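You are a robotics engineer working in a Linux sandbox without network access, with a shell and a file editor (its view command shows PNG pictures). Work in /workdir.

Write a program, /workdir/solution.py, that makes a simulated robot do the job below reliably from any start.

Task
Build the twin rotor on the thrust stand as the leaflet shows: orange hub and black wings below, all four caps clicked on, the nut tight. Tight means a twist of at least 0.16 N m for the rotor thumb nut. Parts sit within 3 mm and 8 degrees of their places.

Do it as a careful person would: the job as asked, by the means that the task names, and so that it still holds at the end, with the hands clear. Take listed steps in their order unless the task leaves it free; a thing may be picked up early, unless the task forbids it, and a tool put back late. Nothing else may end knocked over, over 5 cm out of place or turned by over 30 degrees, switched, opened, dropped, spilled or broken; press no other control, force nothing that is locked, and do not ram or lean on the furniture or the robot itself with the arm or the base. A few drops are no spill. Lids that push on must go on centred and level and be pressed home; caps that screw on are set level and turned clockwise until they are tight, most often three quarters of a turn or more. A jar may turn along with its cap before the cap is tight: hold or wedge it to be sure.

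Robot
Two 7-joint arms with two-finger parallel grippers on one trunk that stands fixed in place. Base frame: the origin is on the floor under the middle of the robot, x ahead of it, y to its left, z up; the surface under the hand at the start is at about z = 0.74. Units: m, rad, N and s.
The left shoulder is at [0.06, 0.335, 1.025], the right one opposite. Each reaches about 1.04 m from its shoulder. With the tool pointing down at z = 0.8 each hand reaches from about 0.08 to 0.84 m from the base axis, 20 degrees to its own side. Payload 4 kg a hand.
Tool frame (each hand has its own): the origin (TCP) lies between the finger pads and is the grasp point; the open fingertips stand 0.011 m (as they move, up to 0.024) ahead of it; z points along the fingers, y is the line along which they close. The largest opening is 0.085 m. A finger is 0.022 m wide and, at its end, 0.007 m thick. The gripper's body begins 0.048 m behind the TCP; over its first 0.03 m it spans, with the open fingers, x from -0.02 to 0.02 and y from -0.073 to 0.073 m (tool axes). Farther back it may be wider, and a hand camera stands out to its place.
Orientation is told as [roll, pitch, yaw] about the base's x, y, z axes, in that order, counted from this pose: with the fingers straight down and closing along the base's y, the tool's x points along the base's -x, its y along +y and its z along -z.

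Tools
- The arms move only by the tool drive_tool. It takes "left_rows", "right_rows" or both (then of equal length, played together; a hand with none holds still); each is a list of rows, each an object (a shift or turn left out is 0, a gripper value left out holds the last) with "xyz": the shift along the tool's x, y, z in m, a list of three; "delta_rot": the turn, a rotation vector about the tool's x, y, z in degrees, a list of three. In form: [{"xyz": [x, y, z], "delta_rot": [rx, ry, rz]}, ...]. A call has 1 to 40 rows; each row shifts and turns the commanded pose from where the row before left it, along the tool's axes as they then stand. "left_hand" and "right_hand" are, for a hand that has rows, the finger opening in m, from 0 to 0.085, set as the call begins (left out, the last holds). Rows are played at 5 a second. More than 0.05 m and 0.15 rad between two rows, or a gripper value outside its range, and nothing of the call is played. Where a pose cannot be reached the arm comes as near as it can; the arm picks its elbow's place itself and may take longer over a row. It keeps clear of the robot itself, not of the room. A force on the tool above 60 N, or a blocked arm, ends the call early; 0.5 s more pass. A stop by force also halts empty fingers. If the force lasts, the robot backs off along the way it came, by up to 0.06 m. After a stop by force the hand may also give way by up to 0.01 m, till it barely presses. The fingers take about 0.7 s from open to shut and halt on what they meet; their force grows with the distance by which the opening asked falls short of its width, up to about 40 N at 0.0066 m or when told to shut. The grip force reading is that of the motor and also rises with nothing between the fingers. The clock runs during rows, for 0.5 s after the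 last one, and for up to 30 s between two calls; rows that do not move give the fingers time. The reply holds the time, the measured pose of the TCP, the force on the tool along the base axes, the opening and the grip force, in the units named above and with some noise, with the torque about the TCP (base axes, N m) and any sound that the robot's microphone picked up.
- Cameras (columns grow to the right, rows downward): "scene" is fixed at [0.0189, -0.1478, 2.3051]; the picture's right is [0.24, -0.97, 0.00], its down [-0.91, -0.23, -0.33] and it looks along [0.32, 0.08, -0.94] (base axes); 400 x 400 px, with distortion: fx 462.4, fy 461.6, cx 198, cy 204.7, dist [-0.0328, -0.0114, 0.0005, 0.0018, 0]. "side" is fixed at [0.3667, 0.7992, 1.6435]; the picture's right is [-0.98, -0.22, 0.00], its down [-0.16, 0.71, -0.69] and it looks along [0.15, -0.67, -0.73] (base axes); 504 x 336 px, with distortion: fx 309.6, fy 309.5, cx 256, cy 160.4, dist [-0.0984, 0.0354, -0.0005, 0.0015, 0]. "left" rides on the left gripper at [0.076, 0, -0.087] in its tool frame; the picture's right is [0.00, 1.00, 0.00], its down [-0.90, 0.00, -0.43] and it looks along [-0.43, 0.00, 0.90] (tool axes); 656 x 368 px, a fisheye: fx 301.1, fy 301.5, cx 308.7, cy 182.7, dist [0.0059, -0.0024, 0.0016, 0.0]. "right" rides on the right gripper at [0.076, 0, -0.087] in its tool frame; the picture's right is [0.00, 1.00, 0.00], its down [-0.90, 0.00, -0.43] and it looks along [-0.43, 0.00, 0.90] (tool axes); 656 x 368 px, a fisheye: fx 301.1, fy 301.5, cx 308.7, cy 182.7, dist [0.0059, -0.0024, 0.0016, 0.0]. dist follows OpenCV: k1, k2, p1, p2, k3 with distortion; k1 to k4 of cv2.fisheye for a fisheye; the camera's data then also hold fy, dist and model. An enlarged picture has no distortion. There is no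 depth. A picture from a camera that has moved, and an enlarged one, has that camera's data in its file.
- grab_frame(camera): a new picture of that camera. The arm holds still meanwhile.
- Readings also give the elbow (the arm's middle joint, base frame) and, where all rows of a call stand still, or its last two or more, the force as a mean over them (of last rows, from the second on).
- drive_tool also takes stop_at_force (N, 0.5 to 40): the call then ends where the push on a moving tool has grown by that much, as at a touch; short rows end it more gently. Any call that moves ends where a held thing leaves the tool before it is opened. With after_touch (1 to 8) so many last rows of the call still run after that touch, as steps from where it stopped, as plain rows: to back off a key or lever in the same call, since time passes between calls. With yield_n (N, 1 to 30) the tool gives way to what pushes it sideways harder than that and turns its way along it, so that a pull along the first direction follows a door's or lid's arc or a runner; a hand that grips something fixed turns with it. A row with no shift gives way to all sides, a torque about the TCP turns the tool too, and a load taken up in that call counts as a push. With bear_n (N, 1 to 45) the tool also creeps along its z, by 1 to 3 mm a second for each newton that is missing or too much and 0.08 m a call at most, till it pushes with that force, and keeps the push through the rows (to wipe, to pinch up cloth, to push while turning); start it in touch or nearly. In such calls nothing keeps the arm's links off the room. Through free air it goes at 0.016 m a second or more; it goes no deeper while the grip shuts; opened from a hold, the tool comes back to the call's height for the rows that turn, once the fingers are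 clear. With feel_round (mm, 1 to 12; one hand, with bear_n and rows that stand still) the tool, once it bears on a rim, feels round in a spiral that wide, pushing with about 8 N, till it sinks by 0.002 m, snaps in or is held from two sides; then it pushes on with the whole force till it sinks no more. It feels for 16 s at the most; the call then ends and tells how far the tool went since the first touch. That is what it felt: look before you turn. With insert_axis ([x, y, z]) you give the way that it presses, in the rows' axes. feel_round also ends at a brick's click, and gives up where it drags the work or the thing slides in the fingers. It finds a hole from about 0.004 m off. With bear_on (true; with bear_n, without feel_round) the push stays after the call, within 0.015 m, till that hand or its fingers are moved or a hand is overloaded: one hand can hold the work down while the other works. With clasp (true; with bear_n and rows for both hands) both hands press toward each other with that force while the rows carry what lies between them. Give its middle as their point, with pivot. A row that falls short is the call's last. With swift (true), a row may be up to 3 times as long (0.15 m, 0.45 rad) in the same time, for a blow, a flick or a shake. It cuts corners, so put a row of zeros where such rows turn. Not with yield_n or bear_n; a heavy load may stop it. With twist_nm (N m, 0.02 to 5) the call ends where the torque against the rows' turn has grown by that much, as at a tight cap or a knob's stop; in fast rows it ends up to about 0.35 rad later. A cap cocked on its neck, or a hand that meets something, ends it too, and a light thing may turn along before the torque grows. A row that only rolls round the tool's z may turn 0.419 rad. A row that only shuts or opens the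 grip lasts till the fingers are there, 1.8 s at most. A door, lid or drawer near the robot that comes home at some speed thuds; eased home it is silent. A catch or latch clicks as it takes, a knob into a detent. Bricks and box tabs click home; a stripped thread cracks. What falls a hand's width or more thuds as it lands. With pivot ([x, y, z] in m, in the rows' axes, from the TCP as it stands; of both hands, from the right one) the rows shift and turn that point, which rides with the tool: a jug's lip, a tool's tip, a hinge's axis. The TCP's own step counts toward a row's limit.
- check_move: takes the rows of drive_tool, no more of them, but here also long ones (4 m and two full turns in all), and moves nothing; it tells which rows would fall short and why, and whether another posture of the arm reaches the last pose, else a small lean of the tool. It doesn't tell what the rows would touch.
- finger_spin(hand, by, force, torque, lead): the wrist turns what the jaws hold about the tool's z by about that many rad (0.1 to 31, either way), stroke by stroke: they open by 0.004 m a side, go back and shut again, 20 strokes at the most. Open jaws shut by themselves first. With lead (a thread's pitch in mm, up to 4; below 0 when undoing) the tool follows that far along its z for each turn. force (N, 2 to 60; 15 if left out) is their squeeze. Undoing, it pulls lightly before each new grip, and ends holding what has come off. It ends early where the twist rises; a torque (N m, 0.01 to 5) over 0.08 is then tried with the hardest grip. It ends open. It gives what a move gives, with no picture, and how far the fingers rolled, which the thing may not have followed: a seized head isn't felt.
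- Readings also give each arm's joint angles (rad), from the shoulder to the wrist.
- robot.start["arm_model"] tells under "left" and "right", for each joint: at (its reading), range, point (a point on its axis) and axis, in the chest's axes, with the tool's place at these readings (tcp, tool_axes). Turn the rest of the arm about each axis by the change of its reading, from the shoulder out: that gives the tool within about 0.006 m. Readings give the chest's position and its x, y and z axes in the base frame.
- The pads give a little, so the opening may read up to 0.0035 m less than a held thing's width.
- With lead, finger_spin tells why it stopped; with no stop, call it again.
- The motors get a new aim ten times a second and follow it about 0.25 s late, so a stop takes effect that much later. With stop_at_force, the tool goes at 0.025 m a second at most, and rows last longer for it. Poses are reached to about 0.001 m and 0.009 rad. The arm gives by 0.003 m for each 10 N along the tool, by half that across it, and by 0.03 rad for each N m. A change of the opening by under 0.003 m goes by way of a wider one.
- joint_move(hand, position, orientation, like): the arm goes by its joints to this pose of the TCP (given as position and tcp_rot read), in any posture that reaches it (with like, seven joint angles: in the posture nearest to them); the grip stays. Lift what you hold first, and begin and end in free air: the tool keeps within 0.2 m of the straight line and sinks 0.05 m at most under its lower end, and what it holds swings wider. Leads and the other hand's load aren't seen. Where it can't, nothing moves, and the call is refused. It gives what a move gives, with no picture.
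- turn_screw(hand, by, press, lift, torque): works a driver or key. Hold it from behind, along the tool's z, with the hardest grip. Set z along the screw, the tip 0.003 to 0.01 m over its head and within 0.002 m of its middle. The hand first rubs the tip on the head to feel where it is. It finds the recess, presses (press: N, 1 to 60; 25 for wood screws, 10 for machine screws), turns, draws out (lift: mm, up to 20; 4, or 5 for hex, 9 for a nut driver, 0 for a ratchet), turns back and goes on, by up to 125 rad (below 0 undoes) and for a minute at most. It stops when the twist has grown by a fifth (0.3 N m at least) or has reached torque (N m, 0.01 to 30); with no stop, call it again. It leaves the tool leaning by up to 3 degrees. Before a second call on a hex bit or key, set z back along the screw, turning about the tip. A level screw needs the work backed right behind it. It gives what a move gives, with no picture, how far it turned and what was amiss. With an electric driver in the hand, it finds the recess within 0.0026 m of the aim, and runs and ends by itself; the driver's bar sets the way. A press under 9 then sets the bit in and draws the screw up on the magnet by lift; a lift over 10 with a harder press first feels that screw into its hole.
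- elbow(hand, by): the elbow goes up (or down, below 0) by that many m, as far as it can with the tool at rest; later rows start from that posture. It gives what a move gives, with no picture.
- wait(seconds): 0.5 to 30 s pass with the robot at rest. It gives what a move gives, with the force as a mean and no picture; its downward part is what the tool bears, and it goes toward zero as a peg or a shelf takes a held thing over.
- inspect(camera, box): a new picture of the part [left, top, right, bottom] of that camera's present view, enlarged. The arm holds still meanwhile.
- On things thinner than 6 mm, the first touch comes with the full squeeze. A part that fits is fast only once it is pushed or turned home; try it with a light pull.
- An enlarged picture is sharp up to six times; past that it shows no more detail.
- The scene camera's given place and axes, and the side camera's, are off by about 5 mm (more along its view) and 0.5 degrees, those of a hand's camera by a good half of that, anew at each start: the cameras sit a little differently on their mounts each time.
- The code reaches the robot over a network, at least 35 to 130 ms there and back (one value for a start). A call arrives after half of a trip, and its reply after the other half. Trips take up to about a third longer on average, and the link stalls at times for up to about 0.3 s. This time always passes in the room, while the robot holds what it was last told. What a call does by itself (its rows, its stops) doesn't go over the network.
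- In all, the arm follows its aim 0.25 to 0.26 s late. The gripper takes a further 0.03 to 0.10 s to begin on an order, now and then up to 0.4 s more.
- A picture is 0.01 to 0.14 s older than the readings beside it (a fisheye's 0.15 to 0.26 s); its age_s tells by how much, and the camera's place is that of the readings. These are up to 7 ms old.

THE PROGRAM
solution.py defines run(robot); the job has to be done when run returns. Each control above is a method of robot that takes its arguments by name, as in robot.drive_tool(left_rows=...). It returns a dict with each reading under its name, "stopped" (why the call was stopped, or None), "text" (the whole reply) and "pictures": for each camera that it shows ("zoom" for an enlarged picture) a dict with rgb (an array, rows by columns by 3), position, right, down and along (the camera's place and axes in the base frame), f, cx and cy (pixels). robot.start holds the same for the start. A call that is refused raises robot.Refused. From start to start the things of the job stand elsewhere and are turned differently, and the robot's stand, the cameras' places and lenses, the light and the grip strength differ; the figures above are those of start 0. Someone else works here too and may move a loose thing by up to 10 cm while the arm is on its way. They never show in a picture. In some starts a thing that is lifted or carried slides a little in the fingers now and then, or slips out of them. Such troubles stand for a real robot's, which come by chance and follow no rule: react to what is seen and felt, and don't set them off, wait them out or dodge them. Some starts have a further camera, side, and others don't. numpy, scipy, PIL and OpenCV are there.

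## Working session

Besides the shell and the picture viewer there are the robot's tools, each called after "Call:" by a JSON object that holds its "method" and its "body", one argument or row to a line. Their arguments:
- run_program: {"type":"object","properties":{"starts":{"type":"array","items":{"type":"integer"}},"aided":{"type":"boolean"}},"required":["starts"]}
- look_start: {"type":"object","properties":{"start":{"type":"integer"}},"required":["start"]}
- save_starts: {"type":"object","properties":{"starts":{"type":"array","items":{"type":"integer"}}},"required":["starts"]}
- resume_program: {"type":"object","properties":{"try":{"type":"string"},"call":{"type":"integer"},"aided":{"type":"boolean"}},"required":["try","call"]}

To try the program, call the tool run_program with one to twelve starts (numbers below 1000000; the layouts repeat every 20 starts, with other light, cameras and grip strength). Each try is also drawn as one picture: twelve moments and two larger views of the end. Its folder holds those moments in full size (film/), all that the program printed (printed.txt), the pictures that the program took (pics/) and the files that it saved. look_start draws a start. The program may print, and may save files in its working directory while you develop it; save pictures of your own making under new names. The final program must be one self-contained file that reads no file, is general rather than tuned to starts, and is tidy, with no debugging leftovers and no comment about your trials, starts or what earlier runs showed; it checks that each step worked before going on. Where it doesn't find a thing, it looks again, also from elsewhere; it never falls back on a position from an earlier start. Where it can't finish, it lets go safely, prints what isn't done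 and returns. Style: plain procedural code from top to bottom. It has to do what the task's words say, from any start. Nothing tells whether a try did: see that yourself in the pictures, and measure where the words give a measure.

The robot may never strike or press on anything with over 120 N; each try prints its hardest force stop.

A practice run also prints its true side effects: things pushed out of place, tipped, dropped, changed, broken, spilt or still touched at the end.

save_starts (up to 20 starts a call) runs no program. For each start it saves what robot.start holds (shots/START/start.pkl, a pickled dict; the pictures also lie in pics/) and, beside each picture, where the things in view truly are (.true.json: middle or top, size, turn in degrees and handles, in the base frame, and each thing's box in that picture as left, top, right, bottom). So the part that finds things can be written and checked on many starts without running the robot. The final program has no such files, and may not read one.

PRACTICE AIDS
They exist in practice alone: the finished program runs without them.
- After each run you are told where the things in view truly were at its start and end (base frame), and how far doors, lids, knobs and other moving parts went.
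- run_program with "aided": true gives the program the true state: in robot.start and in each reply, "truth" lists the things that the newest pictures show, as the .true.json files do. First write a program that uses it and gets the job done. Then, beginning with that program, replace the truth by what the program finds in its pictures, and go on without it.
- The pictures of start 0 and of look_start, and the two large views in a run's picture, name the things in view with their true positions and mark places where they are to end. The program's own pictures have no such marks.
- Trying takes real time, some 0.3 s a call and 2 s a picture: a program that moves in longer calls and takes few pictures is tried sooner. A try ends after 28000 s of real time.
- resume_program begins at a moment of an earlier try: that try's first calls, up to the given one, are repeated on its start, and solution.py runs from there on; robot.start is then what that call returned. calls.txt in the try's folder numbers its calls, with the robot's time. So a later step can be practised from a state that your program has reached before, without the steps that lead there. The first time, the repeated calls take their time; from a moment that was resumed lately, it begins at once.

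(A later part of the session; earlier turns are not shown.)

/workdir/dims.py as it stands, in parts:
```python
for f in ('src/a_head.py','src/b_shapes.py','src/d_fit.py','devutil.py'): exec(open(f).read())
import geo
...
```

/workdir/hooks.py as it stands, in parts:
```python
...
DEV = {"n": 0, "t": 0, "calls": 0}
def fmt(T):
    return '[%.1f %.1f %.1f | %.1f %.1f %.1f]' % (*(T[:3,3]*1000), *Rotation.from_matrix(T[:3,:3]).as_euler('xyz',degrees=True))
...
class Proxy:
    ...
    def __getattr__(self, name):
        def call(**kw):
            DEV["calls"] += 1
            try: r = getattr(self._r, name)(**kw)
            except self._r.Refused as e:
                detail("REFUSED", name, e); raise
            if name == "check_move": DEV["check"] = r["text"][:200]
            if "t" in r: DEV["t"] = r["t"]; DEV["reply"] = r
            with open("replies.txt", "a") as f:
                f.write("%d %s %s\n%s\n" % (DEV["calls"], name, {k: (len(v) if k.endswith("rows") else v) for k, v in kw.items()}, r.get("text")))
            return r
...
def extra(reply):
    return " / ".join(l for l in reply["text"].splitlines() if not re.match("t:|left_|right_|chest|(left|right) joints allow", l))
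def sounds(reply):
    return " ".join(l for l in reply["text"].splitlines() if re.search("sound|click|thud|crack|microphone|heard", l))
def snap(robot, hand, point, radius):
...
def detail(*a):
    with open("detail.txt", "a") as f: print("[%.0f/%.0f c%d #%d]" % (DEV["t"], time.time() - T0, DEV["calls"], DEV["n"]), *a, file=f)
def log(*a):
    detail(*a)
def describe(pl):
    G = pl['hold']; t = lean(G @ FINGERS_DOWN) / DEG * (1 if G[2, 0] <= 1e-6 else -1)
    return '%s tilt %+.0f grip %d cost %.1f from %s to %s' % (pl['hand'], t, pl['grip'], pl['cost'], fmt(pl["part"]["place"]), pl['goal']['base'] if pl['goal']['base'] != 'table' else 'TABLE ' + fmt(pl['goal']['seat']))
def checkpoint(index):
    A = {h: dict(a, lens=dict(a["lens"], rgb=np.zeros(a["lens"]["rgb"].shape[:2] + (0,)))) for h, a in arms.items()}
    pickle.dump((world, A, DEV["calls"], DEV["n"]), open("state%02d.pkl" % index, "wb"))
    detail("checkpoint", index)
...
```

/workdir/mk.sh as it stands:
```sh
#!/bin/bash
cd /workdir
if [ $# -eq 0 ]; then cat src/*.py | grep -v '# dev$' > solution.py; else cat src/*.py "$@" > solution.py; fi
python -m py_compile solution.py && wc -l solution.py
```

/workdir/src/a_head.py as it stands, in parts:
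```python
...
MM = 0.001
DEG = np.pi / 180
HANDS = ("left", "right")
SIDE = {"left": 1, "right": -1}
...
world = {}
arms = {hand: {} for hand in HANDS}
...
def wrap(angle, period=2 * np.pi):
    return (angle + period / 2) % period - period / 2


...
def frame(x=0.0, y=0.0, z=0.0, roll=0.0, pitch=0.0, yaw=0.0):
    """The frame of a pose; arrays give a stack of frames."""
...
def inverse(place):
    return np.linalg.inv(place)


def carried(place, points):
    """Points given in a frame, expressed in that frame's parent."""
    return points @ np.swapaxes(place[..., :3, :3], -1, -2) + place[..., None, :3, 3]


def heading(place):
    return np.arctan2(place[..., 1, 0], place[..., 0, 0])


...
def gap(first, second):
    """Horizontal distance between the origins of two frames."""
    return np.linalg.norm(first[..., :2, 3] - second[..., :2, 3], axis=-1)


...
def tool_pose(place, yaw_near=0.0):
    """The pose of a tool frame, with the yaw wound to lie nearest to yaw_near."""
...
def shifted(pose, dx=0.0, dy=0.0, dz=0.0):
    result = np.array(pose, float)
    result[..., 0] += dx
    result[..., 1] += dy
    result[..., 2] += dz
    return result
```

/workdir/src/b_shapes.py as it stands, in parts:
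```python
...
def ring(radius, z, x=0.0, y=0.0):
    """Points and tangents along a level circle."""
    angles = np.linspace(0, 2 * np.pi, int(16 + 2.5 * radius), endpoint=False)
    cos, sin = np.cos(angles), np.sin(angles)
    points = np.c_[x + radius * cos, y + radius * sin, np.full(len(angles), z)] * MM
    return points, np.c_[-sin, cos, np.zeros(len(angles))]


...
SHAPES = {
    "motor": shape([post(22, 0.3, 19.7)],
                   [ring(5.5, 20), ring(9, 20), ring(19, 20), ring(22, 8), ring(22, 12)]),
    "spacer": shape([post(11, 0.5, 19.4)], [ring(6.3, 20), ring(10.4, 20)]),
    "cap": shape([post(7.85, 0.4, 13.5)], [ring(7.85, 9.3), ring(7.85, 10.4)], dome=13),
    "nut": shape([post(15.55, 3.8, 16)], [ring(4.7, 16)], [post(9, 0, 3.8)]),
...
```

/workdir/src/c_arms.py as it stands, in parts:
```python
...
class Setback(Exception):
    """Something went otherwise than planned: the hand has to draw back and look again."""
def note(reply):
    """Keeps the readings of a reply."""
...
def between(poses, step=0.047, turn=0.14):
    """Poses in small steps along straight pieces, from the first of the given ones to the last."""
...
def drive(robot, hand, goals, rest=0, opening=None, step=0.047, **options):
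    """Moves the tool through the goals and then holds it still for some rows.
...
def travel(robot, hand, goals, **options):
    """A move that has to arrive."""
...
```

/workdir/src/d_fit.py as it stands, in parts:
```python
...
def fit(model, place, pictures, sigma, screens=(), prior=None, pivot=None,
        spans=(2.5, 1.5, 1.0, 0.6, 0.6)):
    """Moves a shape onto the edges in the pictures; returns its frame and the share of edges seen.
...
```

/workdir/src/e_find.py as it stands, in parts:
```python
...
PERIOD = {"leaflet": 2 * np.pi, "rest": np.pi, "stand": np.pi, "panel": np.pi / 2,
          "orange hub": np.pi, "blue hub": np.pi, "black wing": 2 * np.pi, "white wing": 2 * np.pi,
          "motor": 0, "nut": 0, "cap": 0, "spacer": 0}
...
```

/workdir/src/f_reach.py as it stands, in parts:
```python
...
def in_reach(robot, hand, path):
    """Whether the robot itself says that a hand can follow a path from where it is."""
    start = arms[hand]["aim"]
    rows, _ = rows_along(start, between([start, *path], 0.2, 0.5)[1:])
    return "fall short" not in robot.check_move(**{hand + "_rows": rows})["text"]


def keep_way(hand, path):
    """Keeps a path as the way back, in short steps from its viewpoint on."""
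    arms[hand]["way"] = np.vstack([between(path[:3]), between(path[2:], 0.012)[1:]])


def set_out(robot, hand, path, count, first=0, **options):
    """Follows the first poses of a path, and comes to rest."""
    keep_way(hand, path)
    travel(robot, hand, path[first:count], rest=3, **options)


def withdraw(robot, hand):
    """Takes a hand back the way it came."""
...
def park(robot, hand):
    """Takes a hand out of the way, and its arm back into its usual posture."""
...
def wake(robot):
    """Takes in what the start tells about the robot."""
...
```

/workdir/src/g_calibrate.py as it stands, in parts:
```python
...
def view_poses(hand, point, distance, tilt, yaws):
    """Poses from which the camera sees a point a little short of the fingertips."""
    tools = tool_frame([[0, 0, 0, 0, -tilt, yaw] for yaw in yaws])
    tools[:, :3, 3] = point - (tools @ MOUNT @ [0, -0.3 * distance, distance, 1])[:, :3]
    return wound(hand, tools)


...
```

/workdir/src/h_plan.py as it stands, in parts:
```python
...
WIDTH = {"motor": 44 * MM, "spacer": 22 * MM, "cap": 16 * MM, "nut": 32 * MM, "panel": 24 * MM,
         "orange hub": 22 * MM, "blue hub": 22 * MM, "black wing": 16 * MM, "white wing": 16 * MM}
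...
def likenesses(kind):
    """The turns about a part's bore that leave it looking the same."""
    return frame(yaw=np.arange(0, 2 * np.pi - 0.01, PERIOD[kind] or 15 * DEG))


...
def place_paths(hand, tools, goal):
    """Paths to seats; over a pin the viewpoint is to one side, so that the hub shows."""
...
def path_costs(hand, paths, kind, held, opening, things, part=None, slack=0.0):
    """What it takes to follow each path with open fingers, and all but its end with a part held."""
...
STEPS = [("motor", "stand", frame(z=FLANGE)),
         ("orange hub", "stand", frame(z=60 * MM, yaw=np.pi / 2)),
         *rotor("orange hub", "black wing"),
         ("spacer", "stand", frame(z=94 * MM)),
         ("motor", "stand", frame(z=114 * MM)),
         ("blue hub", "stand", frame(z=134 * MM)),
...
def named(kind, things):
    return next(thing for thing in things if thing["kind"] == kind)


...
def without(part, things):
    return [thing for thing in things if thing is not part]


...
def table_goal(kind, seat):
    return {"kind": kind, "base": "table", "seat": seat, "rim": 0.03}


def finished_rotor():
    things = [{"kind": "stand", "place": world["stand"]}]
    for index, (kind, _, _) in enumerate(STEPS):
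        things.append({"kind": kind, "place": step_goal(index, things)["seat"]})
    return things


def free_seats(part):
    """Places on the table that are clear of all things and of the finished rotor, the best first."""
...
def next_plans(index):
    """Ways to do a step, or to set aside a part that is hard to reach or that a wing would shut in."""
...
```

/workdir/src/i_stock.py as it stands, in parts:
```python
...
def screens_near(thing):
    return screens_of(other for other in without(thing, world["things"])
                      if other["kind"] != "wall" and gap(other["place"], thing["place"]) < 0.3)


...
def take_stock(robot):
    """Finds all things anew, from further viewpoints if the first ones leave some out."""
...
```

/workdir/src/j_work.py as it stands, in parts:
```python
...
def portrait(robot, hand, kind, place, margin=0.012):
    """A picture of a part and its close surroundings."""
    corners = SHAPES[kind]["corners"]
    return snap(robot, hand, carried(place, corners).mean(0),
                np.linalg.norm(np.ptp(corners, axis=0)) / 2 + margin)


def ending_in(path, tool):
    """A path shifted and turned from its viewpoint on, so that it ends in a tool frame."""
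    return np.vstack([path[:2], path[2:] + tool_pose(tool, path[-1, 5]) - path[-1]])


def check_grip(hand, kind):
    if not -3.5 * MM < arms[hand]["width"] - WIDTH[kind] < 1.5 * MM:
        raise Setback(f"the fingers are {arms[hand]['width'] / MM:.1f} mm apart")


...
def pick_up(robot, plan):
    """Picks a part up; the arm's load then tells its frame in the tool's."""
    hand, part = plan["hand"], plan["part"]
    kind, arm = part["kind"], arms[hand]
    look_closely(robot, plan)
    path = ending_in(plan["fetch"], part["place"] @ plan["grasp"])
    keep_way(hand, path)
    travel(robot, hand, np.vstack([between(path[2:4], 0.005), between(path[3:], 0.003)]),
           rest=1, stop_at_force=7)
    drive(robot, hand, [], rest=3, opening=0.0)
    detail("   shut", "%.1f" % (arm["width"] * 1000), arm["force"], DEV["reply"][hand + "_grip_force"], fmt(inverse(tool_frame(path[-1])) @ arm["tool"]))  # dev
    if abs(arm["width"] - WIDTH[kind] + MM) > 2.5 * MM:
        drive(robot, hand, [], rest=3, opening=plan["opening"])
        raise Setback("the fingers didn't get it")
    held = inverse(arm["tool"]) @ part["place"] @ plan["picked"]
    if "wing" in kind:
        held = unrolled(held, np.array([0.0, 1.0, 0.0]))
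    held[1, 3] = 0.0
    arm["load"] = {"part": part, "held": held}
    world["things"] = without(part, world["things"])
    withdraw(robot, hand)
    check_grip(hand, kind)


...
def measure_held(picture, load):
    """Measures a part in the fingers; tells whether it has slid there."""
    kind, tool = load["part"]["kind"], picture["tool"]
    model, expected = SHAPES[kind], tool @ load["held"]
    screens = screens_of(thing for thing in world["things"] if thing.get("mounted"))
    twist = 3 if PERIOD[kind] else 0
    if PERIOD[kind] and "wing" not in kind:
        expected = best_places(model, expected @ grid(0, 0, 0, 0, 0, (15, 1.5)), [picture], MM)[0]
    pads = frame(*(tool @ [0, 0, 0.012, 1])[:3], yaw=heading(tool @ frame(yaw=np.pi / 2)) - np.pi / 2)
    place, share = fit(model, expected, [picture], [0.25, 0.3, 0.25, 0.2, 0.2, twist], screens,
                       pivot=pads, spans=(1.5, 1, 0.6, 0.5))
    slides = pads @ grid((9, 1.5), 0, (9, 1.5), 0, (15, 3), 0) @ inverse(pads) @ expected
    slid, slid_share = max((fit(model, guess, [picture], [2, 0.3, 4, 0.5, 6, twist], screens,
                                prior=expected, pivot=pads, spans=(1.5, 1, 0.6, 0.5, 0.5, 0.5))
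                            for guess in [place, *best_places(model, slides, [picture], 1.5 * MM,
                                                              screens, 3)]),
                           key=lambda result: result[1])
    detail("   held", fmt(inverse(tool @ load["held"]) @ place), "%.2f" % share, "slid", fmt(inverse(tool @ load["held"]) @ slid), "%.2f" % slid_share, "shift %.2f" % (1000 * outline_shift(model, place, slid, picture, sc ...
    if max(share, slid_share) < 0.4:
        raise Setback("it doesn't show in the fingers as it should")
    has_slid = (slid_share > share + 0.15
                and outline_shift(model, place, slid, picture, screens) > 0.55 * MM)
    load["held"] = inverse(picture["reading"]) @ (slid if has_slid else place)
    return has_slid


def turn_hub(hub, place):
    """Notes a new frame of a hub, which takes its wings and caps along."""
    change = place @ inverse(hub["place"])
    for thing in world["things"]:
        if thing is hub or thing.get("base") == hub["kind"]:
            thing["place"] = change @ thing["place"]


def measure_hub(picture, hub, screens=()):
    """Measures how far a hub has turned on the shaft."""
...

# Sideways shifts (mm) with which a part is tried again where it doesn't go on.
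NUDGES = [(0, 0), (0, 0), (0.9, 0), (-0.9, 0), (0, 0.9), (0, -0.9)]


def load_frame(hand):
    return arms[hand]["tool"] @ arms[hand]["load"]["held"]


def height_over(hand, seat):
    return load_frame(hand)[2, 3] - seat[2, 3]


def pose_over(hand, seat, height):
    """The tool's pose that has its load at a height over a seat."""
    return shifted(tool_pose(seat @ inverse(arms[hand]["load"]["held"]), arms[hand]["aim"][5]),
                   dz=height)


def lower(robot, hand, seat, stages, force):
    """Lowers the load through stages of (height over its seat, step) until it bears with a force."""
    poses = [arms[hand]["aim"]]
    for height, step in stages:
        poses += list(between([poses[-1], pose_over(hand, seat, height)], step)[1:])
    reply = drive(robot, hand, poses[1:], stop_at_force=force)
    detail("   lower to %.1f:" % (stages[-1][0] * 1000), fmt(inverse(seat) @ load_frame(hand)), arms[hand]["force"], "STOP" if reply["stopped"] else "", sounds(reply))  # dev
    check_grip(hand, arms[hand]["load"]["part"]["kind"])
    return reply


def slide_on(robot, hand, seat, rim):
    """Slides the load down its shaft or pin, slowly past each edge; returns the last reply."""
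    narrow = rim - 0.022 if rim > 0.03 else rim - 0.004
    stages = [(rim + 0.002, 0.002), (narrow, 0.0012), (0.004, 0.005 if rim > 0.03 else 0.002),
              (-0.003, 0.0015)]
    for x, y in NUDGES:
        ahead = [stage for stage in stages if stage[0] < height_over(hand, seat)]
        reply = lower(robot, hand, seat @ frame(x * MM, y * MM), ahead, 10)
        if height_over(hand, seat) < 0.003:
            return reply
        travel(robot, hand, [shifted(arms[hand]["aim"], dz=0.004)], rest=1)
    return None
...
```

```bash
cd /workdir && python - <<'EOF'
def sub(path, old, new):
    s=open(path).read(); assert s.count(old)==1,(path,old,s.count(old)); open(path,'w').write(s.replace(old,new))
sub('src/b_shapes.py','''[ring(7.85, 9.3), ring(7.85, 10.4)], dome=13)''','''dome=13)''')
J='src/j_work.py'
sub(J,'''key=lambda result: result[1])''','''key=lambda result: result[1] - 10 * np.linalg.norm(result[0][:, 3] - place[:, 3]))''')
sub(J,'''def check_grip(hand, kind):
    if not -3.5 * MM < arms[hand]["width"] - WIDTH[kind] < 1.5 * MM:
        raise''','''def grips_it(hand, kind):
    return -3.5 * MM < arms[hand]["width"] - WIDTH[kind] < 1.5 * MM


def check_grip(hand, kind):
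    if not grips_it(hand, kind):
        raise''')
sub(J,'''    if abs(arm["width"] - WIDTH[kind] + MM) > 2.5 * MM:''','''    if not grips_it(hand, kind):''')
s=open(J).read()
a=s.index('# Sideways shifts (mm)')
s=s[:a]+'''# Sideways shifts (mm) with which a part is tried again where it doesn't go on.
NUDGES = [(0, 0), (0, 0), (0.9, 0), (-0.9, 0), (0, 0.9), (0, -0.9), (2, 0), (-2, 0)]
# How far above its seat the nut comes to rest on the thread, and the thread's pitch (mm).
THREAD, PITCH = 8 * MM, 1.25


def load_frame(hand):
    return arms[hand]["tool"] @ arms[hand]["load"]["held"]


def height_over(hand, seat):
    return load_frame(hand)[2, 3] - seat[2, 3]


def pose_over(hand, seat, height):
    """The tool's pose that has its load at a height over a seat."""
    return shifted(tool_pose(seat @ inverse(arms[hand]["load"]["held"]), arms[hand]["aim"][5]),
                   dz=height)


def lower(robot, hand, seat, stages, force):
    """Lowers the load through stages of (height over its seat, step) until it bears with a force."""
    poses = [arms[hand]["aim"]]
    for height, step in stages:
        goal = pose_over(hand, seat, height)
        if goal[2] < poses[-1][2]:
            poses += list(between([poses[-1], goal], step)[1:])
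    reply = drive(robot, hand, poses[1:], rest=1, stop_at_force=force)
    detail("   lower to %.1f:" % (stages[-1][0] * 1000), fmt(inverse(seat) @ load_frame(hand)), arms[hand]["force"], "STOP" if reply["stopped"] else "", sounds(reply))  # dev
    return reply


def slide_on(robot, hand, seat, rim):
    """Slides the load down its shaft or pin, slowly past each edge; returns the last reply."""
    narrow = rim - 0.022 if rim > 0.03 else rim - 0.004
    stages = [(rim + 0.002, 0.002), (narrow, 0.0012), (0.004, 0.005 if rim > 0.03 else 0.002),
              (-0.003, 0.0015)]
    for x, y in NUDGES:
        reply = lower(robot, hand, seat @ frame(x * MM, y * MM), stages, 10)
        check_grip(hand, arms[hand]["load"]["part"]["kind"])
        if height_over(hand, seat) < min(0.005, rim / 2):
            return reply
        travel(robot, hand, [shifted(arms[hand]["aim"], dz=0.004)], rest=1)
    return None


def bring_path(hand, goal, seat):
    """The path on which the load, as it is held, comes to a seat, and what that takes."""
    load = arms[hand]["load"]
    kind, held = load["part"]["kind"], load["held"][None]
    paths = place_paths(hand, seat @ inverse(held), goal)
    cost = path_costs(hand, paths, kind, held, WIDTH[kind] + 0.008, world["things"], slack=0.0015)
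    return paths[0], cost[0]


def line_up(robot, plan, landing):
    """Measures the load, and the hub that it goes on, and brings it plumb above its landing."""
    hand, goal = plan["hand"], plan["goal"]
    kind, load, base = goal["kind"], arms[hand]["load"], named(goal["base"], world["things"])
    check_grip(hand, kind)
    if "hub" in goal["base"]:
        picture = snap(robot, hand, (load_frame(hand) + base["place"])[:3, 3] / 2, 0.07)
        has_slid = measure_held(picture, load)
        measure_hub(picture, base, [(SHAPES[kind]["solids"], load_frame(hand))])
    else:
        has_slid = measure_held(portrait(robot, hand, kind, load_frame(hand)), load)
    seat = base["place"] @ goal["local"] @ plan["placed"]
    if has_slid and np.isinf(bring_path(hand, goal, seat)[1]):
        raise Setback("it has slid too far in the fingers")
    plan["bring"] = ending_in(plan["bring"], frame(z=0.002) @ seat @ inverse(load["held"]))
    keep_way(hand, plan["bring"])
    travel(robot, hand, plan["bring"][2:4], rest=1, step=0.012)


def take_up_again(robot, hand, seat):
    """Follows a part that has left the fingers over its seat, and grips it there."""
    kind = arms[hand]["load"]["part"]["kind"]
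    drive(robot, hand, [], rest=3, opening=WIDTH[kind] + 0.008)
    reply = lower(robot, hand, seat, [(0.001, 0.004)], 7)
    drive(robot, hand, [], rest=3, opening=WIDTH[kind] + 0.008 if reply["stopped"] else 0.0)
    check_grip(hand, kind)
    return reply


def thread_on(robot, plan):
    """Brings the load down its shaft or pin as far as it slides; returns the last reply."""
    hand, goal = plan["hand"], plan["goal"]
    base, short = named(goal["base"], world["things"]), THREAD * (goal["kind"] == "nut")
    landing = goal["local"] @ plan["placed"] @ frame(z=short)
    try:
        set_out(robot, hand, plan["bring"], 3)
        for _ in range(2):
            line_up(robot, plan, landing)
            if reply := slide_on(robot, hand, base["place"] @ landing, goal["rim"] - short):
                return reply
            travel(robot, hand, plan["bring"][3:1:-1], rest=3, step=0.012)
    except Setback:
        if grips_it(hand, goal["kind"]) or gap(load_frame(hand), base["place"] @ landing) > 0.004:
            raise
        return take_up_again(robot, hand, base["place"] @ landing)
    raise Setback("it doesn't go on")


def click_on(robot, hand, seat, reply):
    """Presses a cap until it snaps onto its pin."""
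    for force in (20, 35):
        if "snap" not in reply["text"]:
            reply = lower(robot, hand, seat, [(-0.0006 * force, 0.001)], force)
    if "snap" not in reply["text"] and height_over(hand, seat) > 0.0005:
        raise Setback("it doesn't click on")


def spin(robot, hand, by):
    """Turns the nut; returns how far the fingers rolled and whether it then bore the full twist."""
    arm = arms[hand]
    wrist = arm["joints"][6]
    reply = note(robot.finger_spin(hand=hand, by=by, force=15, torque=0.3, lead=np.sign(by) * PITCH))
    arm["aim"] = tool_pose(arm["tool"], arm["aim"][5] + wrist - arm["joints"][6])
    detail("   spin", fmt(load_frame(hand)), arm["force"], arm["width"], reply["stopped"], [k for k in reply if not re.match("left|right|chest", k)], "\\n      " + extra(reply))  # dev
    return abs(reply["fingers rolled"]), "rose to the torque asked for" in reply["text"]


def screw_on(robot, hand):
    """Spins the nut down until it is tight and turns no more; backs it off if it binds early."""
    start, turned = arms[hand]["aim"], 0.0
    for _ in range(10):
        rolled, bears = spin(robot, hand, 31)
        turned += rolled
        if bears and rolled < 0.2:
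            if turned / (2 * np.pi) * PITCH * MM > THREAD / 2:
                travel(robot, hand, [start], rest=1)
                return True
            turned -= spin(robot, hand, -turned - 2)[0]
    return False


def square_hub(robot, hand, hub, local):
    """Turns a hub back to its place by the part that has just gone on its pin."""
    square = named(hub["kind"], finished_rotor())["place"]
    turn = wrap(heading(square) - heading(hub["place"]), np.pi)
    if abs(turn) > 1.5 * DEG:
        turn_hub(hub, hub["place"] @ frame(yaw=turn))
        seat = hub["place"] @ local
        drive(robot, hand, [pose_over(hand, seat, height_over(hand, seat))], rest=2, step=0.002)
        detail("   squared by %.1f" % (turn / DEG))  # dev


def let_go(robot, hand, place, **marks):
    """Takes the push off the load, opens the fingers and notes where the part now is."""
    arm = arms[hand]
    part = arm["load"]["part"]
    if arm["force"][2] > 3:
        drive(robot, hand, [shifted(arm["aim"], dz=arm["tool"][2, 3] - arm["aim"][2])], rest=1)
    if arm["width"] < WIDTH[part["kind"]] + 0.004:
        drive(robot, hand, [], rest=3, opening=WIDTH[part["kind"]] + 0.008)
    part.update(place=place, **marks)
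    world["things"].append(part)
    arm["load"] = None


def shows_in_place(robot, hand, part):
    """Whether a picture shows a part on its seat; it also tells how its hub is turned."""
    kind = part["kind"]
    picture = snap(robot, hand, part["place"][:3, 3] + [0, 0, 0.01], 0.07)
    if "hub" in kind or "hub" in part["base"]:
        measure_hub(picture, part if "hub" in kind else named(part["base"], world["things"]))
    sigma = [0.5, 0.5, 3, 0, 3 * ("wing" in kind), 3 * (PERIOD[kind] > 0)]
    place, share = fit(SHAPES[kind], part["place"], [picture], sigma, screens_near(part))
    detail("   after", fmt(inverse(part["place"]) @ place), "%.2f" % share)  # dev
    return share > 0.4 and abs(place[2, 3] - part["place"][2, 3]) < 0.003


def check_seated(robot, hand, part, viewpoint):
    """Looks at a part that has been put on, and from high above if that leaves a doubt."""
    rise = shifted(arms[hand]["aim"], dz=viewpoint[2] - arms[hand]["aim"][2])
    travel(robot, hand, [rise, viewpoint], rest=3, step=0.012)
    if shows_in_place(robot, hand, part):
        return
    withdraw(robot, hand)
    point = carried(part["place"], np.array([[0, 0, 0.01]]))[0]
    for pose in view_poses(hand, point, 0.3, 0.0, SIDE[hand] * np.array([100, 190, 250]) * DEG):
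        drive(robot, hand, [pose], rest=3, opening=0.085)
        if shows_in_place(robot, hand, part):
            return
    world["things"] = without(part, world["things"])
    raise Setback("it doesn't show in its place")


def put_on(robot, plan):
    """Puts the load on its shaft or pin, makes it fast and checks that it sits there."""
    hand, goal = plan["hand"], plan["goal"]
    kind, base, local = goal["kind"], named(goal["base"], world["things"]), goal["local"] @ plan["placed"]
    reply = thread_on(robot, plan)
    if kind == "cap":
        click_on(robot, hand, base["place"] @ local, reply)
    if kind == "nut" and not screw_on(robot, hand):
        print("Not done: the nut doesn't come tight")
    if "hub" in goal["base"]:
        square_hub(robot, hand, base, local)
    let_go(robot, hand, base["place"] @ local, mounted=True, base=goal["base"])
    path = plan["bring"]
    check_seated(robot, hand, plan["part"],
                 path[2] if "hub" in goal["base"] else shifted(path[4], dz=0.035))


def put_down(robot, hand, seat, path):
    """Sets the load down on the table."""
    set_out(robot, hand, path, 3)
    lower(robot, hand, seat, [(0.008, 0.004), (-0.005, 0.0015)], 4)
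    check_grip(hand, arms[hand]["load"]["part"]["kind"])
    let_go(robot, hand, load_frame(hand))


def unload(robot, hand):
    """Sets down what a hand still holds after a setback."""
    arm = arms[hand]
    if arm["load"] and not grips_it(hand, arm["load"]["part"]["kind"]):
        arm["load"] = None
    for spot in free_seats(arm["load"]["part"]) if arm["load"] else []:
        goal, kind = table_goal(None, spot), arm["load"]["part"]["kind"]
        for seat in spot @ likenesses(kind)[::1 if PERIOD[kind] else 3]:
            path, cost = bring_path(hand, goal, seat)
            if cost < 3 and in_reach(robot, hand, path):
                return put_down(robot, hand, seat, path)
    return None


# ---------------------------------------------------------------- the job

def steps_done():
    return sum("base" in thing for thing in world["things"])


def choose_plan(robot, failures):
    """The easiest way to go on that the arms can follow; ways that have failed count as harder."""
    options = next_plans(steps_done())
    options.sort(key=lambda plan: plan["cost"] + 0.6 * failures.count((plan["hand"], plan["grip"])))
    for plan in options[:12]:
        if all(in_reach(robot, plan["hand"], plan[path]) for path in ("fetch", "bring")):
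            return plan
        detail("   not in reach", describe(plan), DEV["check"])  # dev
    raise Setback("no way to it is found")


def clear_hands(robot):
    """Draws both hands back, empties and parks them."""
    for hand in HANDS:
        withdraw(robot, hand)
        unload(robot, hand)
        park(robot, hand)


def do_step(robot, look_first):
    """Puts on the next part, looking round again after each setback; tells whether it is on."""
    index, failures, plan = steps_done(), [], None
    for _ in range(14):
        try:
            if look_first:
                clear_hands(robot)
                take_stock(robot)
            look_first, plan = False, None
            plan = choose_plan(robot, failures)
            log(plan["goal"]["kind"], describe(plan))  # dev
            pick_up(robot, plan)
            if plan["goal"]["base"] == "table":
                put_down(robot, plan["hand"], plan["goal"]["seat"] @ plan["placed"], plan["bring"])
            else:
                put_on(robot, plan)
            park(robot, plan["hand"])
        except (Setback, robot.Refused) as setback:
            print(f"{STEPS[index][0]}: {setback}")
            log("   SETBACK", setback)  # dev
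            failures.append(plan and (plan["hand"], plan["grip"]))
            look_first = True
        if steps_done() > index or failures.count(None) > 2:
            break
    return steps_done() > index, look_first


def build(robot, look_first=True):
    worked = True
    while worked and steps_done() < len(STEPS):
        checkpoint(steps_done())  # dev
        worked, look_first = do_step(robot, look_first)
    for _ in range(3):
        try:
            clear_hands(robot)
            break
        except (Setback, robot.Refused) as setback:
            print(f"clearing the hands: {setback}")
    if steps_done() < len(STEPS):
        print("Not done:", ", ".join(kind for kind, _, _ in STEPS[steps_done():]))


def run(robot):
    wake(robot)
    build(robot)
'''
s=s.replace('def line_up(robot, plan, landing):','def line_up(robot, plan):').replace('line_up(robot, plan, landing)','line_up(robot, plan)').replace('plumb above its landing','plumb above its seat')
open(J,'w').write(s)
EOF
cat off.py; cat mkworlds.py; ./mk.sh hooks.py
```

```text
exec(open('k.py').read())
W=pickle.load(open('worlds.pkl','rb'))
ims=[]
for s in map(int,sys.argv[1:]):
    use_world(W[s])
    out=[]; t0=time.time()
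    for i in range(len(STEPS)):
      for _ in range(6):
        pl=next_plans(i); kind=STEPS[i][0]
        if not pl:
            out.append(kind+':NONE'); g=step_goal(i,world['things']); part=loose(kind,world['things'])[0]
            part.update(place=g['seat'],mounted=True); break
        p=pl[0]; g=p['goal']; k=g['kind']; k=k[:1]+k.split()[-1][:2]
        old=p['part']['place'][:2,3]-world['stand'][:2,3]
        p['part']['place']=g['seat']
        if g['base']=='table':
            out.append('[ASIDE %s %s %s>%s]'%(k,desc(p),(old*100).round().astype(int),((g['seat'][:2,3]-world['stand'][:2,3])*100).round().astype(int)))
        else:
            out.append(k+':'+desc(p)); p['part']['mounted']=True; break
    print(s,world['stand'][:2,3],'%.0fs'%(time.time()-t0),' '.join(out),flush=True)
exec(open('dev.py').read())
W={}
for s in STARTS:
    P=pics(f'010_start{s}')
    for h in HANDS: arms[h]['grey']=table_grey([p for p in P if p['hand']==h][:4])
    S=find('stand',P,[(.3,.85),(-.3,.3)],1)[0]['place']; x,y=S[:2,3]
    L=find('leaflet',P,[(x+.05,x+.4),(y-.1,y+.6)],1)
    R=find('rest',P,[(x-.28,x+.42),(y-.62,y+.62)],2)
    print(s,fmt(S),[(fmt(l['place']),round(l['score'],2)) for l in L+R])
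    S=frame(x,y,.74)
    W[s]=[{'kind':'stand','place':S},{'kind':'wall','place':S}]+L+R+[{'kind':k,'place':T} for k,T in true_parts(s)]
pickle.dump(W,open('worlds.pkl','wb'))
1851 solution.py
```

```bash
cd /workdir && python - <<'EOF'
def sub(path, old, new):
    s=open(path).read(); assert s.count(old)==1,(path,old,s.count(old)); open(path,'w').write(s.replace(old,new))
J='src/j_work.py'
sub(J,'''    for x, y in NUDGES:
        reply = lower(robot, hand, seat @ frame(x * MM, y * MM), stages, 10)
        check_grip(hand, arms[hand]["load"]["part"]["kind"])
        if height_over(hand, seat) < min(0.005, rim / 2):
            return reply
        travel(robot, hand, [shifted(arms[hand]["aim"], dz=0.004)], rest=1)
    return None
''','''    for count, (x, y) in enumerate(NUDGES):
        nudged = seat @ frame(x * MM, y * MM)
        if count:
            travel(robot, hand, [pose_over(hand, nudged, height_over(hand, seat) + 0.004)], rest=1)
        reply = lower(robot, hand, nudged, stages, 10)
        check_grip(hand, arms[hand]["load"]["part"]["kind"])
        if height_over(hand, seat) < min(0.005, rim / 2):
            return reply
    return None
''')
sub('hooks.py','''            if name == "check_move"''','''            if name == "finger_spin" and "fingers rolled" not in r:
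                detail("NO KEY", list(r)); r["fingers rolled"] = float(r["text"].split("fingers rolled:")[1].split()[0])
            if name == "check_move"''')
EOF
./mk.sh hooks.py && python -m pyflakes solution.py; (timeout 500 python off.py 1 6; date)
```

```text
1855 solution.py
1 [0.456 0.021] 49s mmo:r+38(3.0) ohu:r-38(3.0) [ASIDE cca r-15(1.7) [  1 -14]>[-13  21]] bwi:l+15(4.0) bwi:l+15(4.1) cca:l+25(2.7) cca:r+25(2.8) ssp:l-50(4.7) mmo:l+38(2.9) bhu:r+0(2.5) wwi:r+15(4.8) wwi:l+0(5.0) cca:r+15(3.9) cca:l+25(3.7) ppa:r-15(2.7) nnu:l+0(1.7)
6 [ 0.557 -0.026] 79s mmo:l+38(2.6) ohu:r-38(2.8) [ASIDE wwi r-15(1.4) [  6 -11]>[-17  30]] [ASIDE nnu l+0(1.6) [-17   0]>[-21 -10]] bwi:l+15(4.8) bwi:l+15(5.8) cca:l+25(2.6) cca:r+25(2.7) ssp:l-38(2.7) mmo:l+38(2.8) bhu:r-15(2.9) wwi:r-25(4.8) wwi:r-15(3.9) cca:r+0(2.7) cca:l+0(2.6) ppa:r-25(3.3) nnu:l+0(2.1)
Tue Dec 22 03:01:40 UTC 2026
python3.13: No module named pyflakes
```

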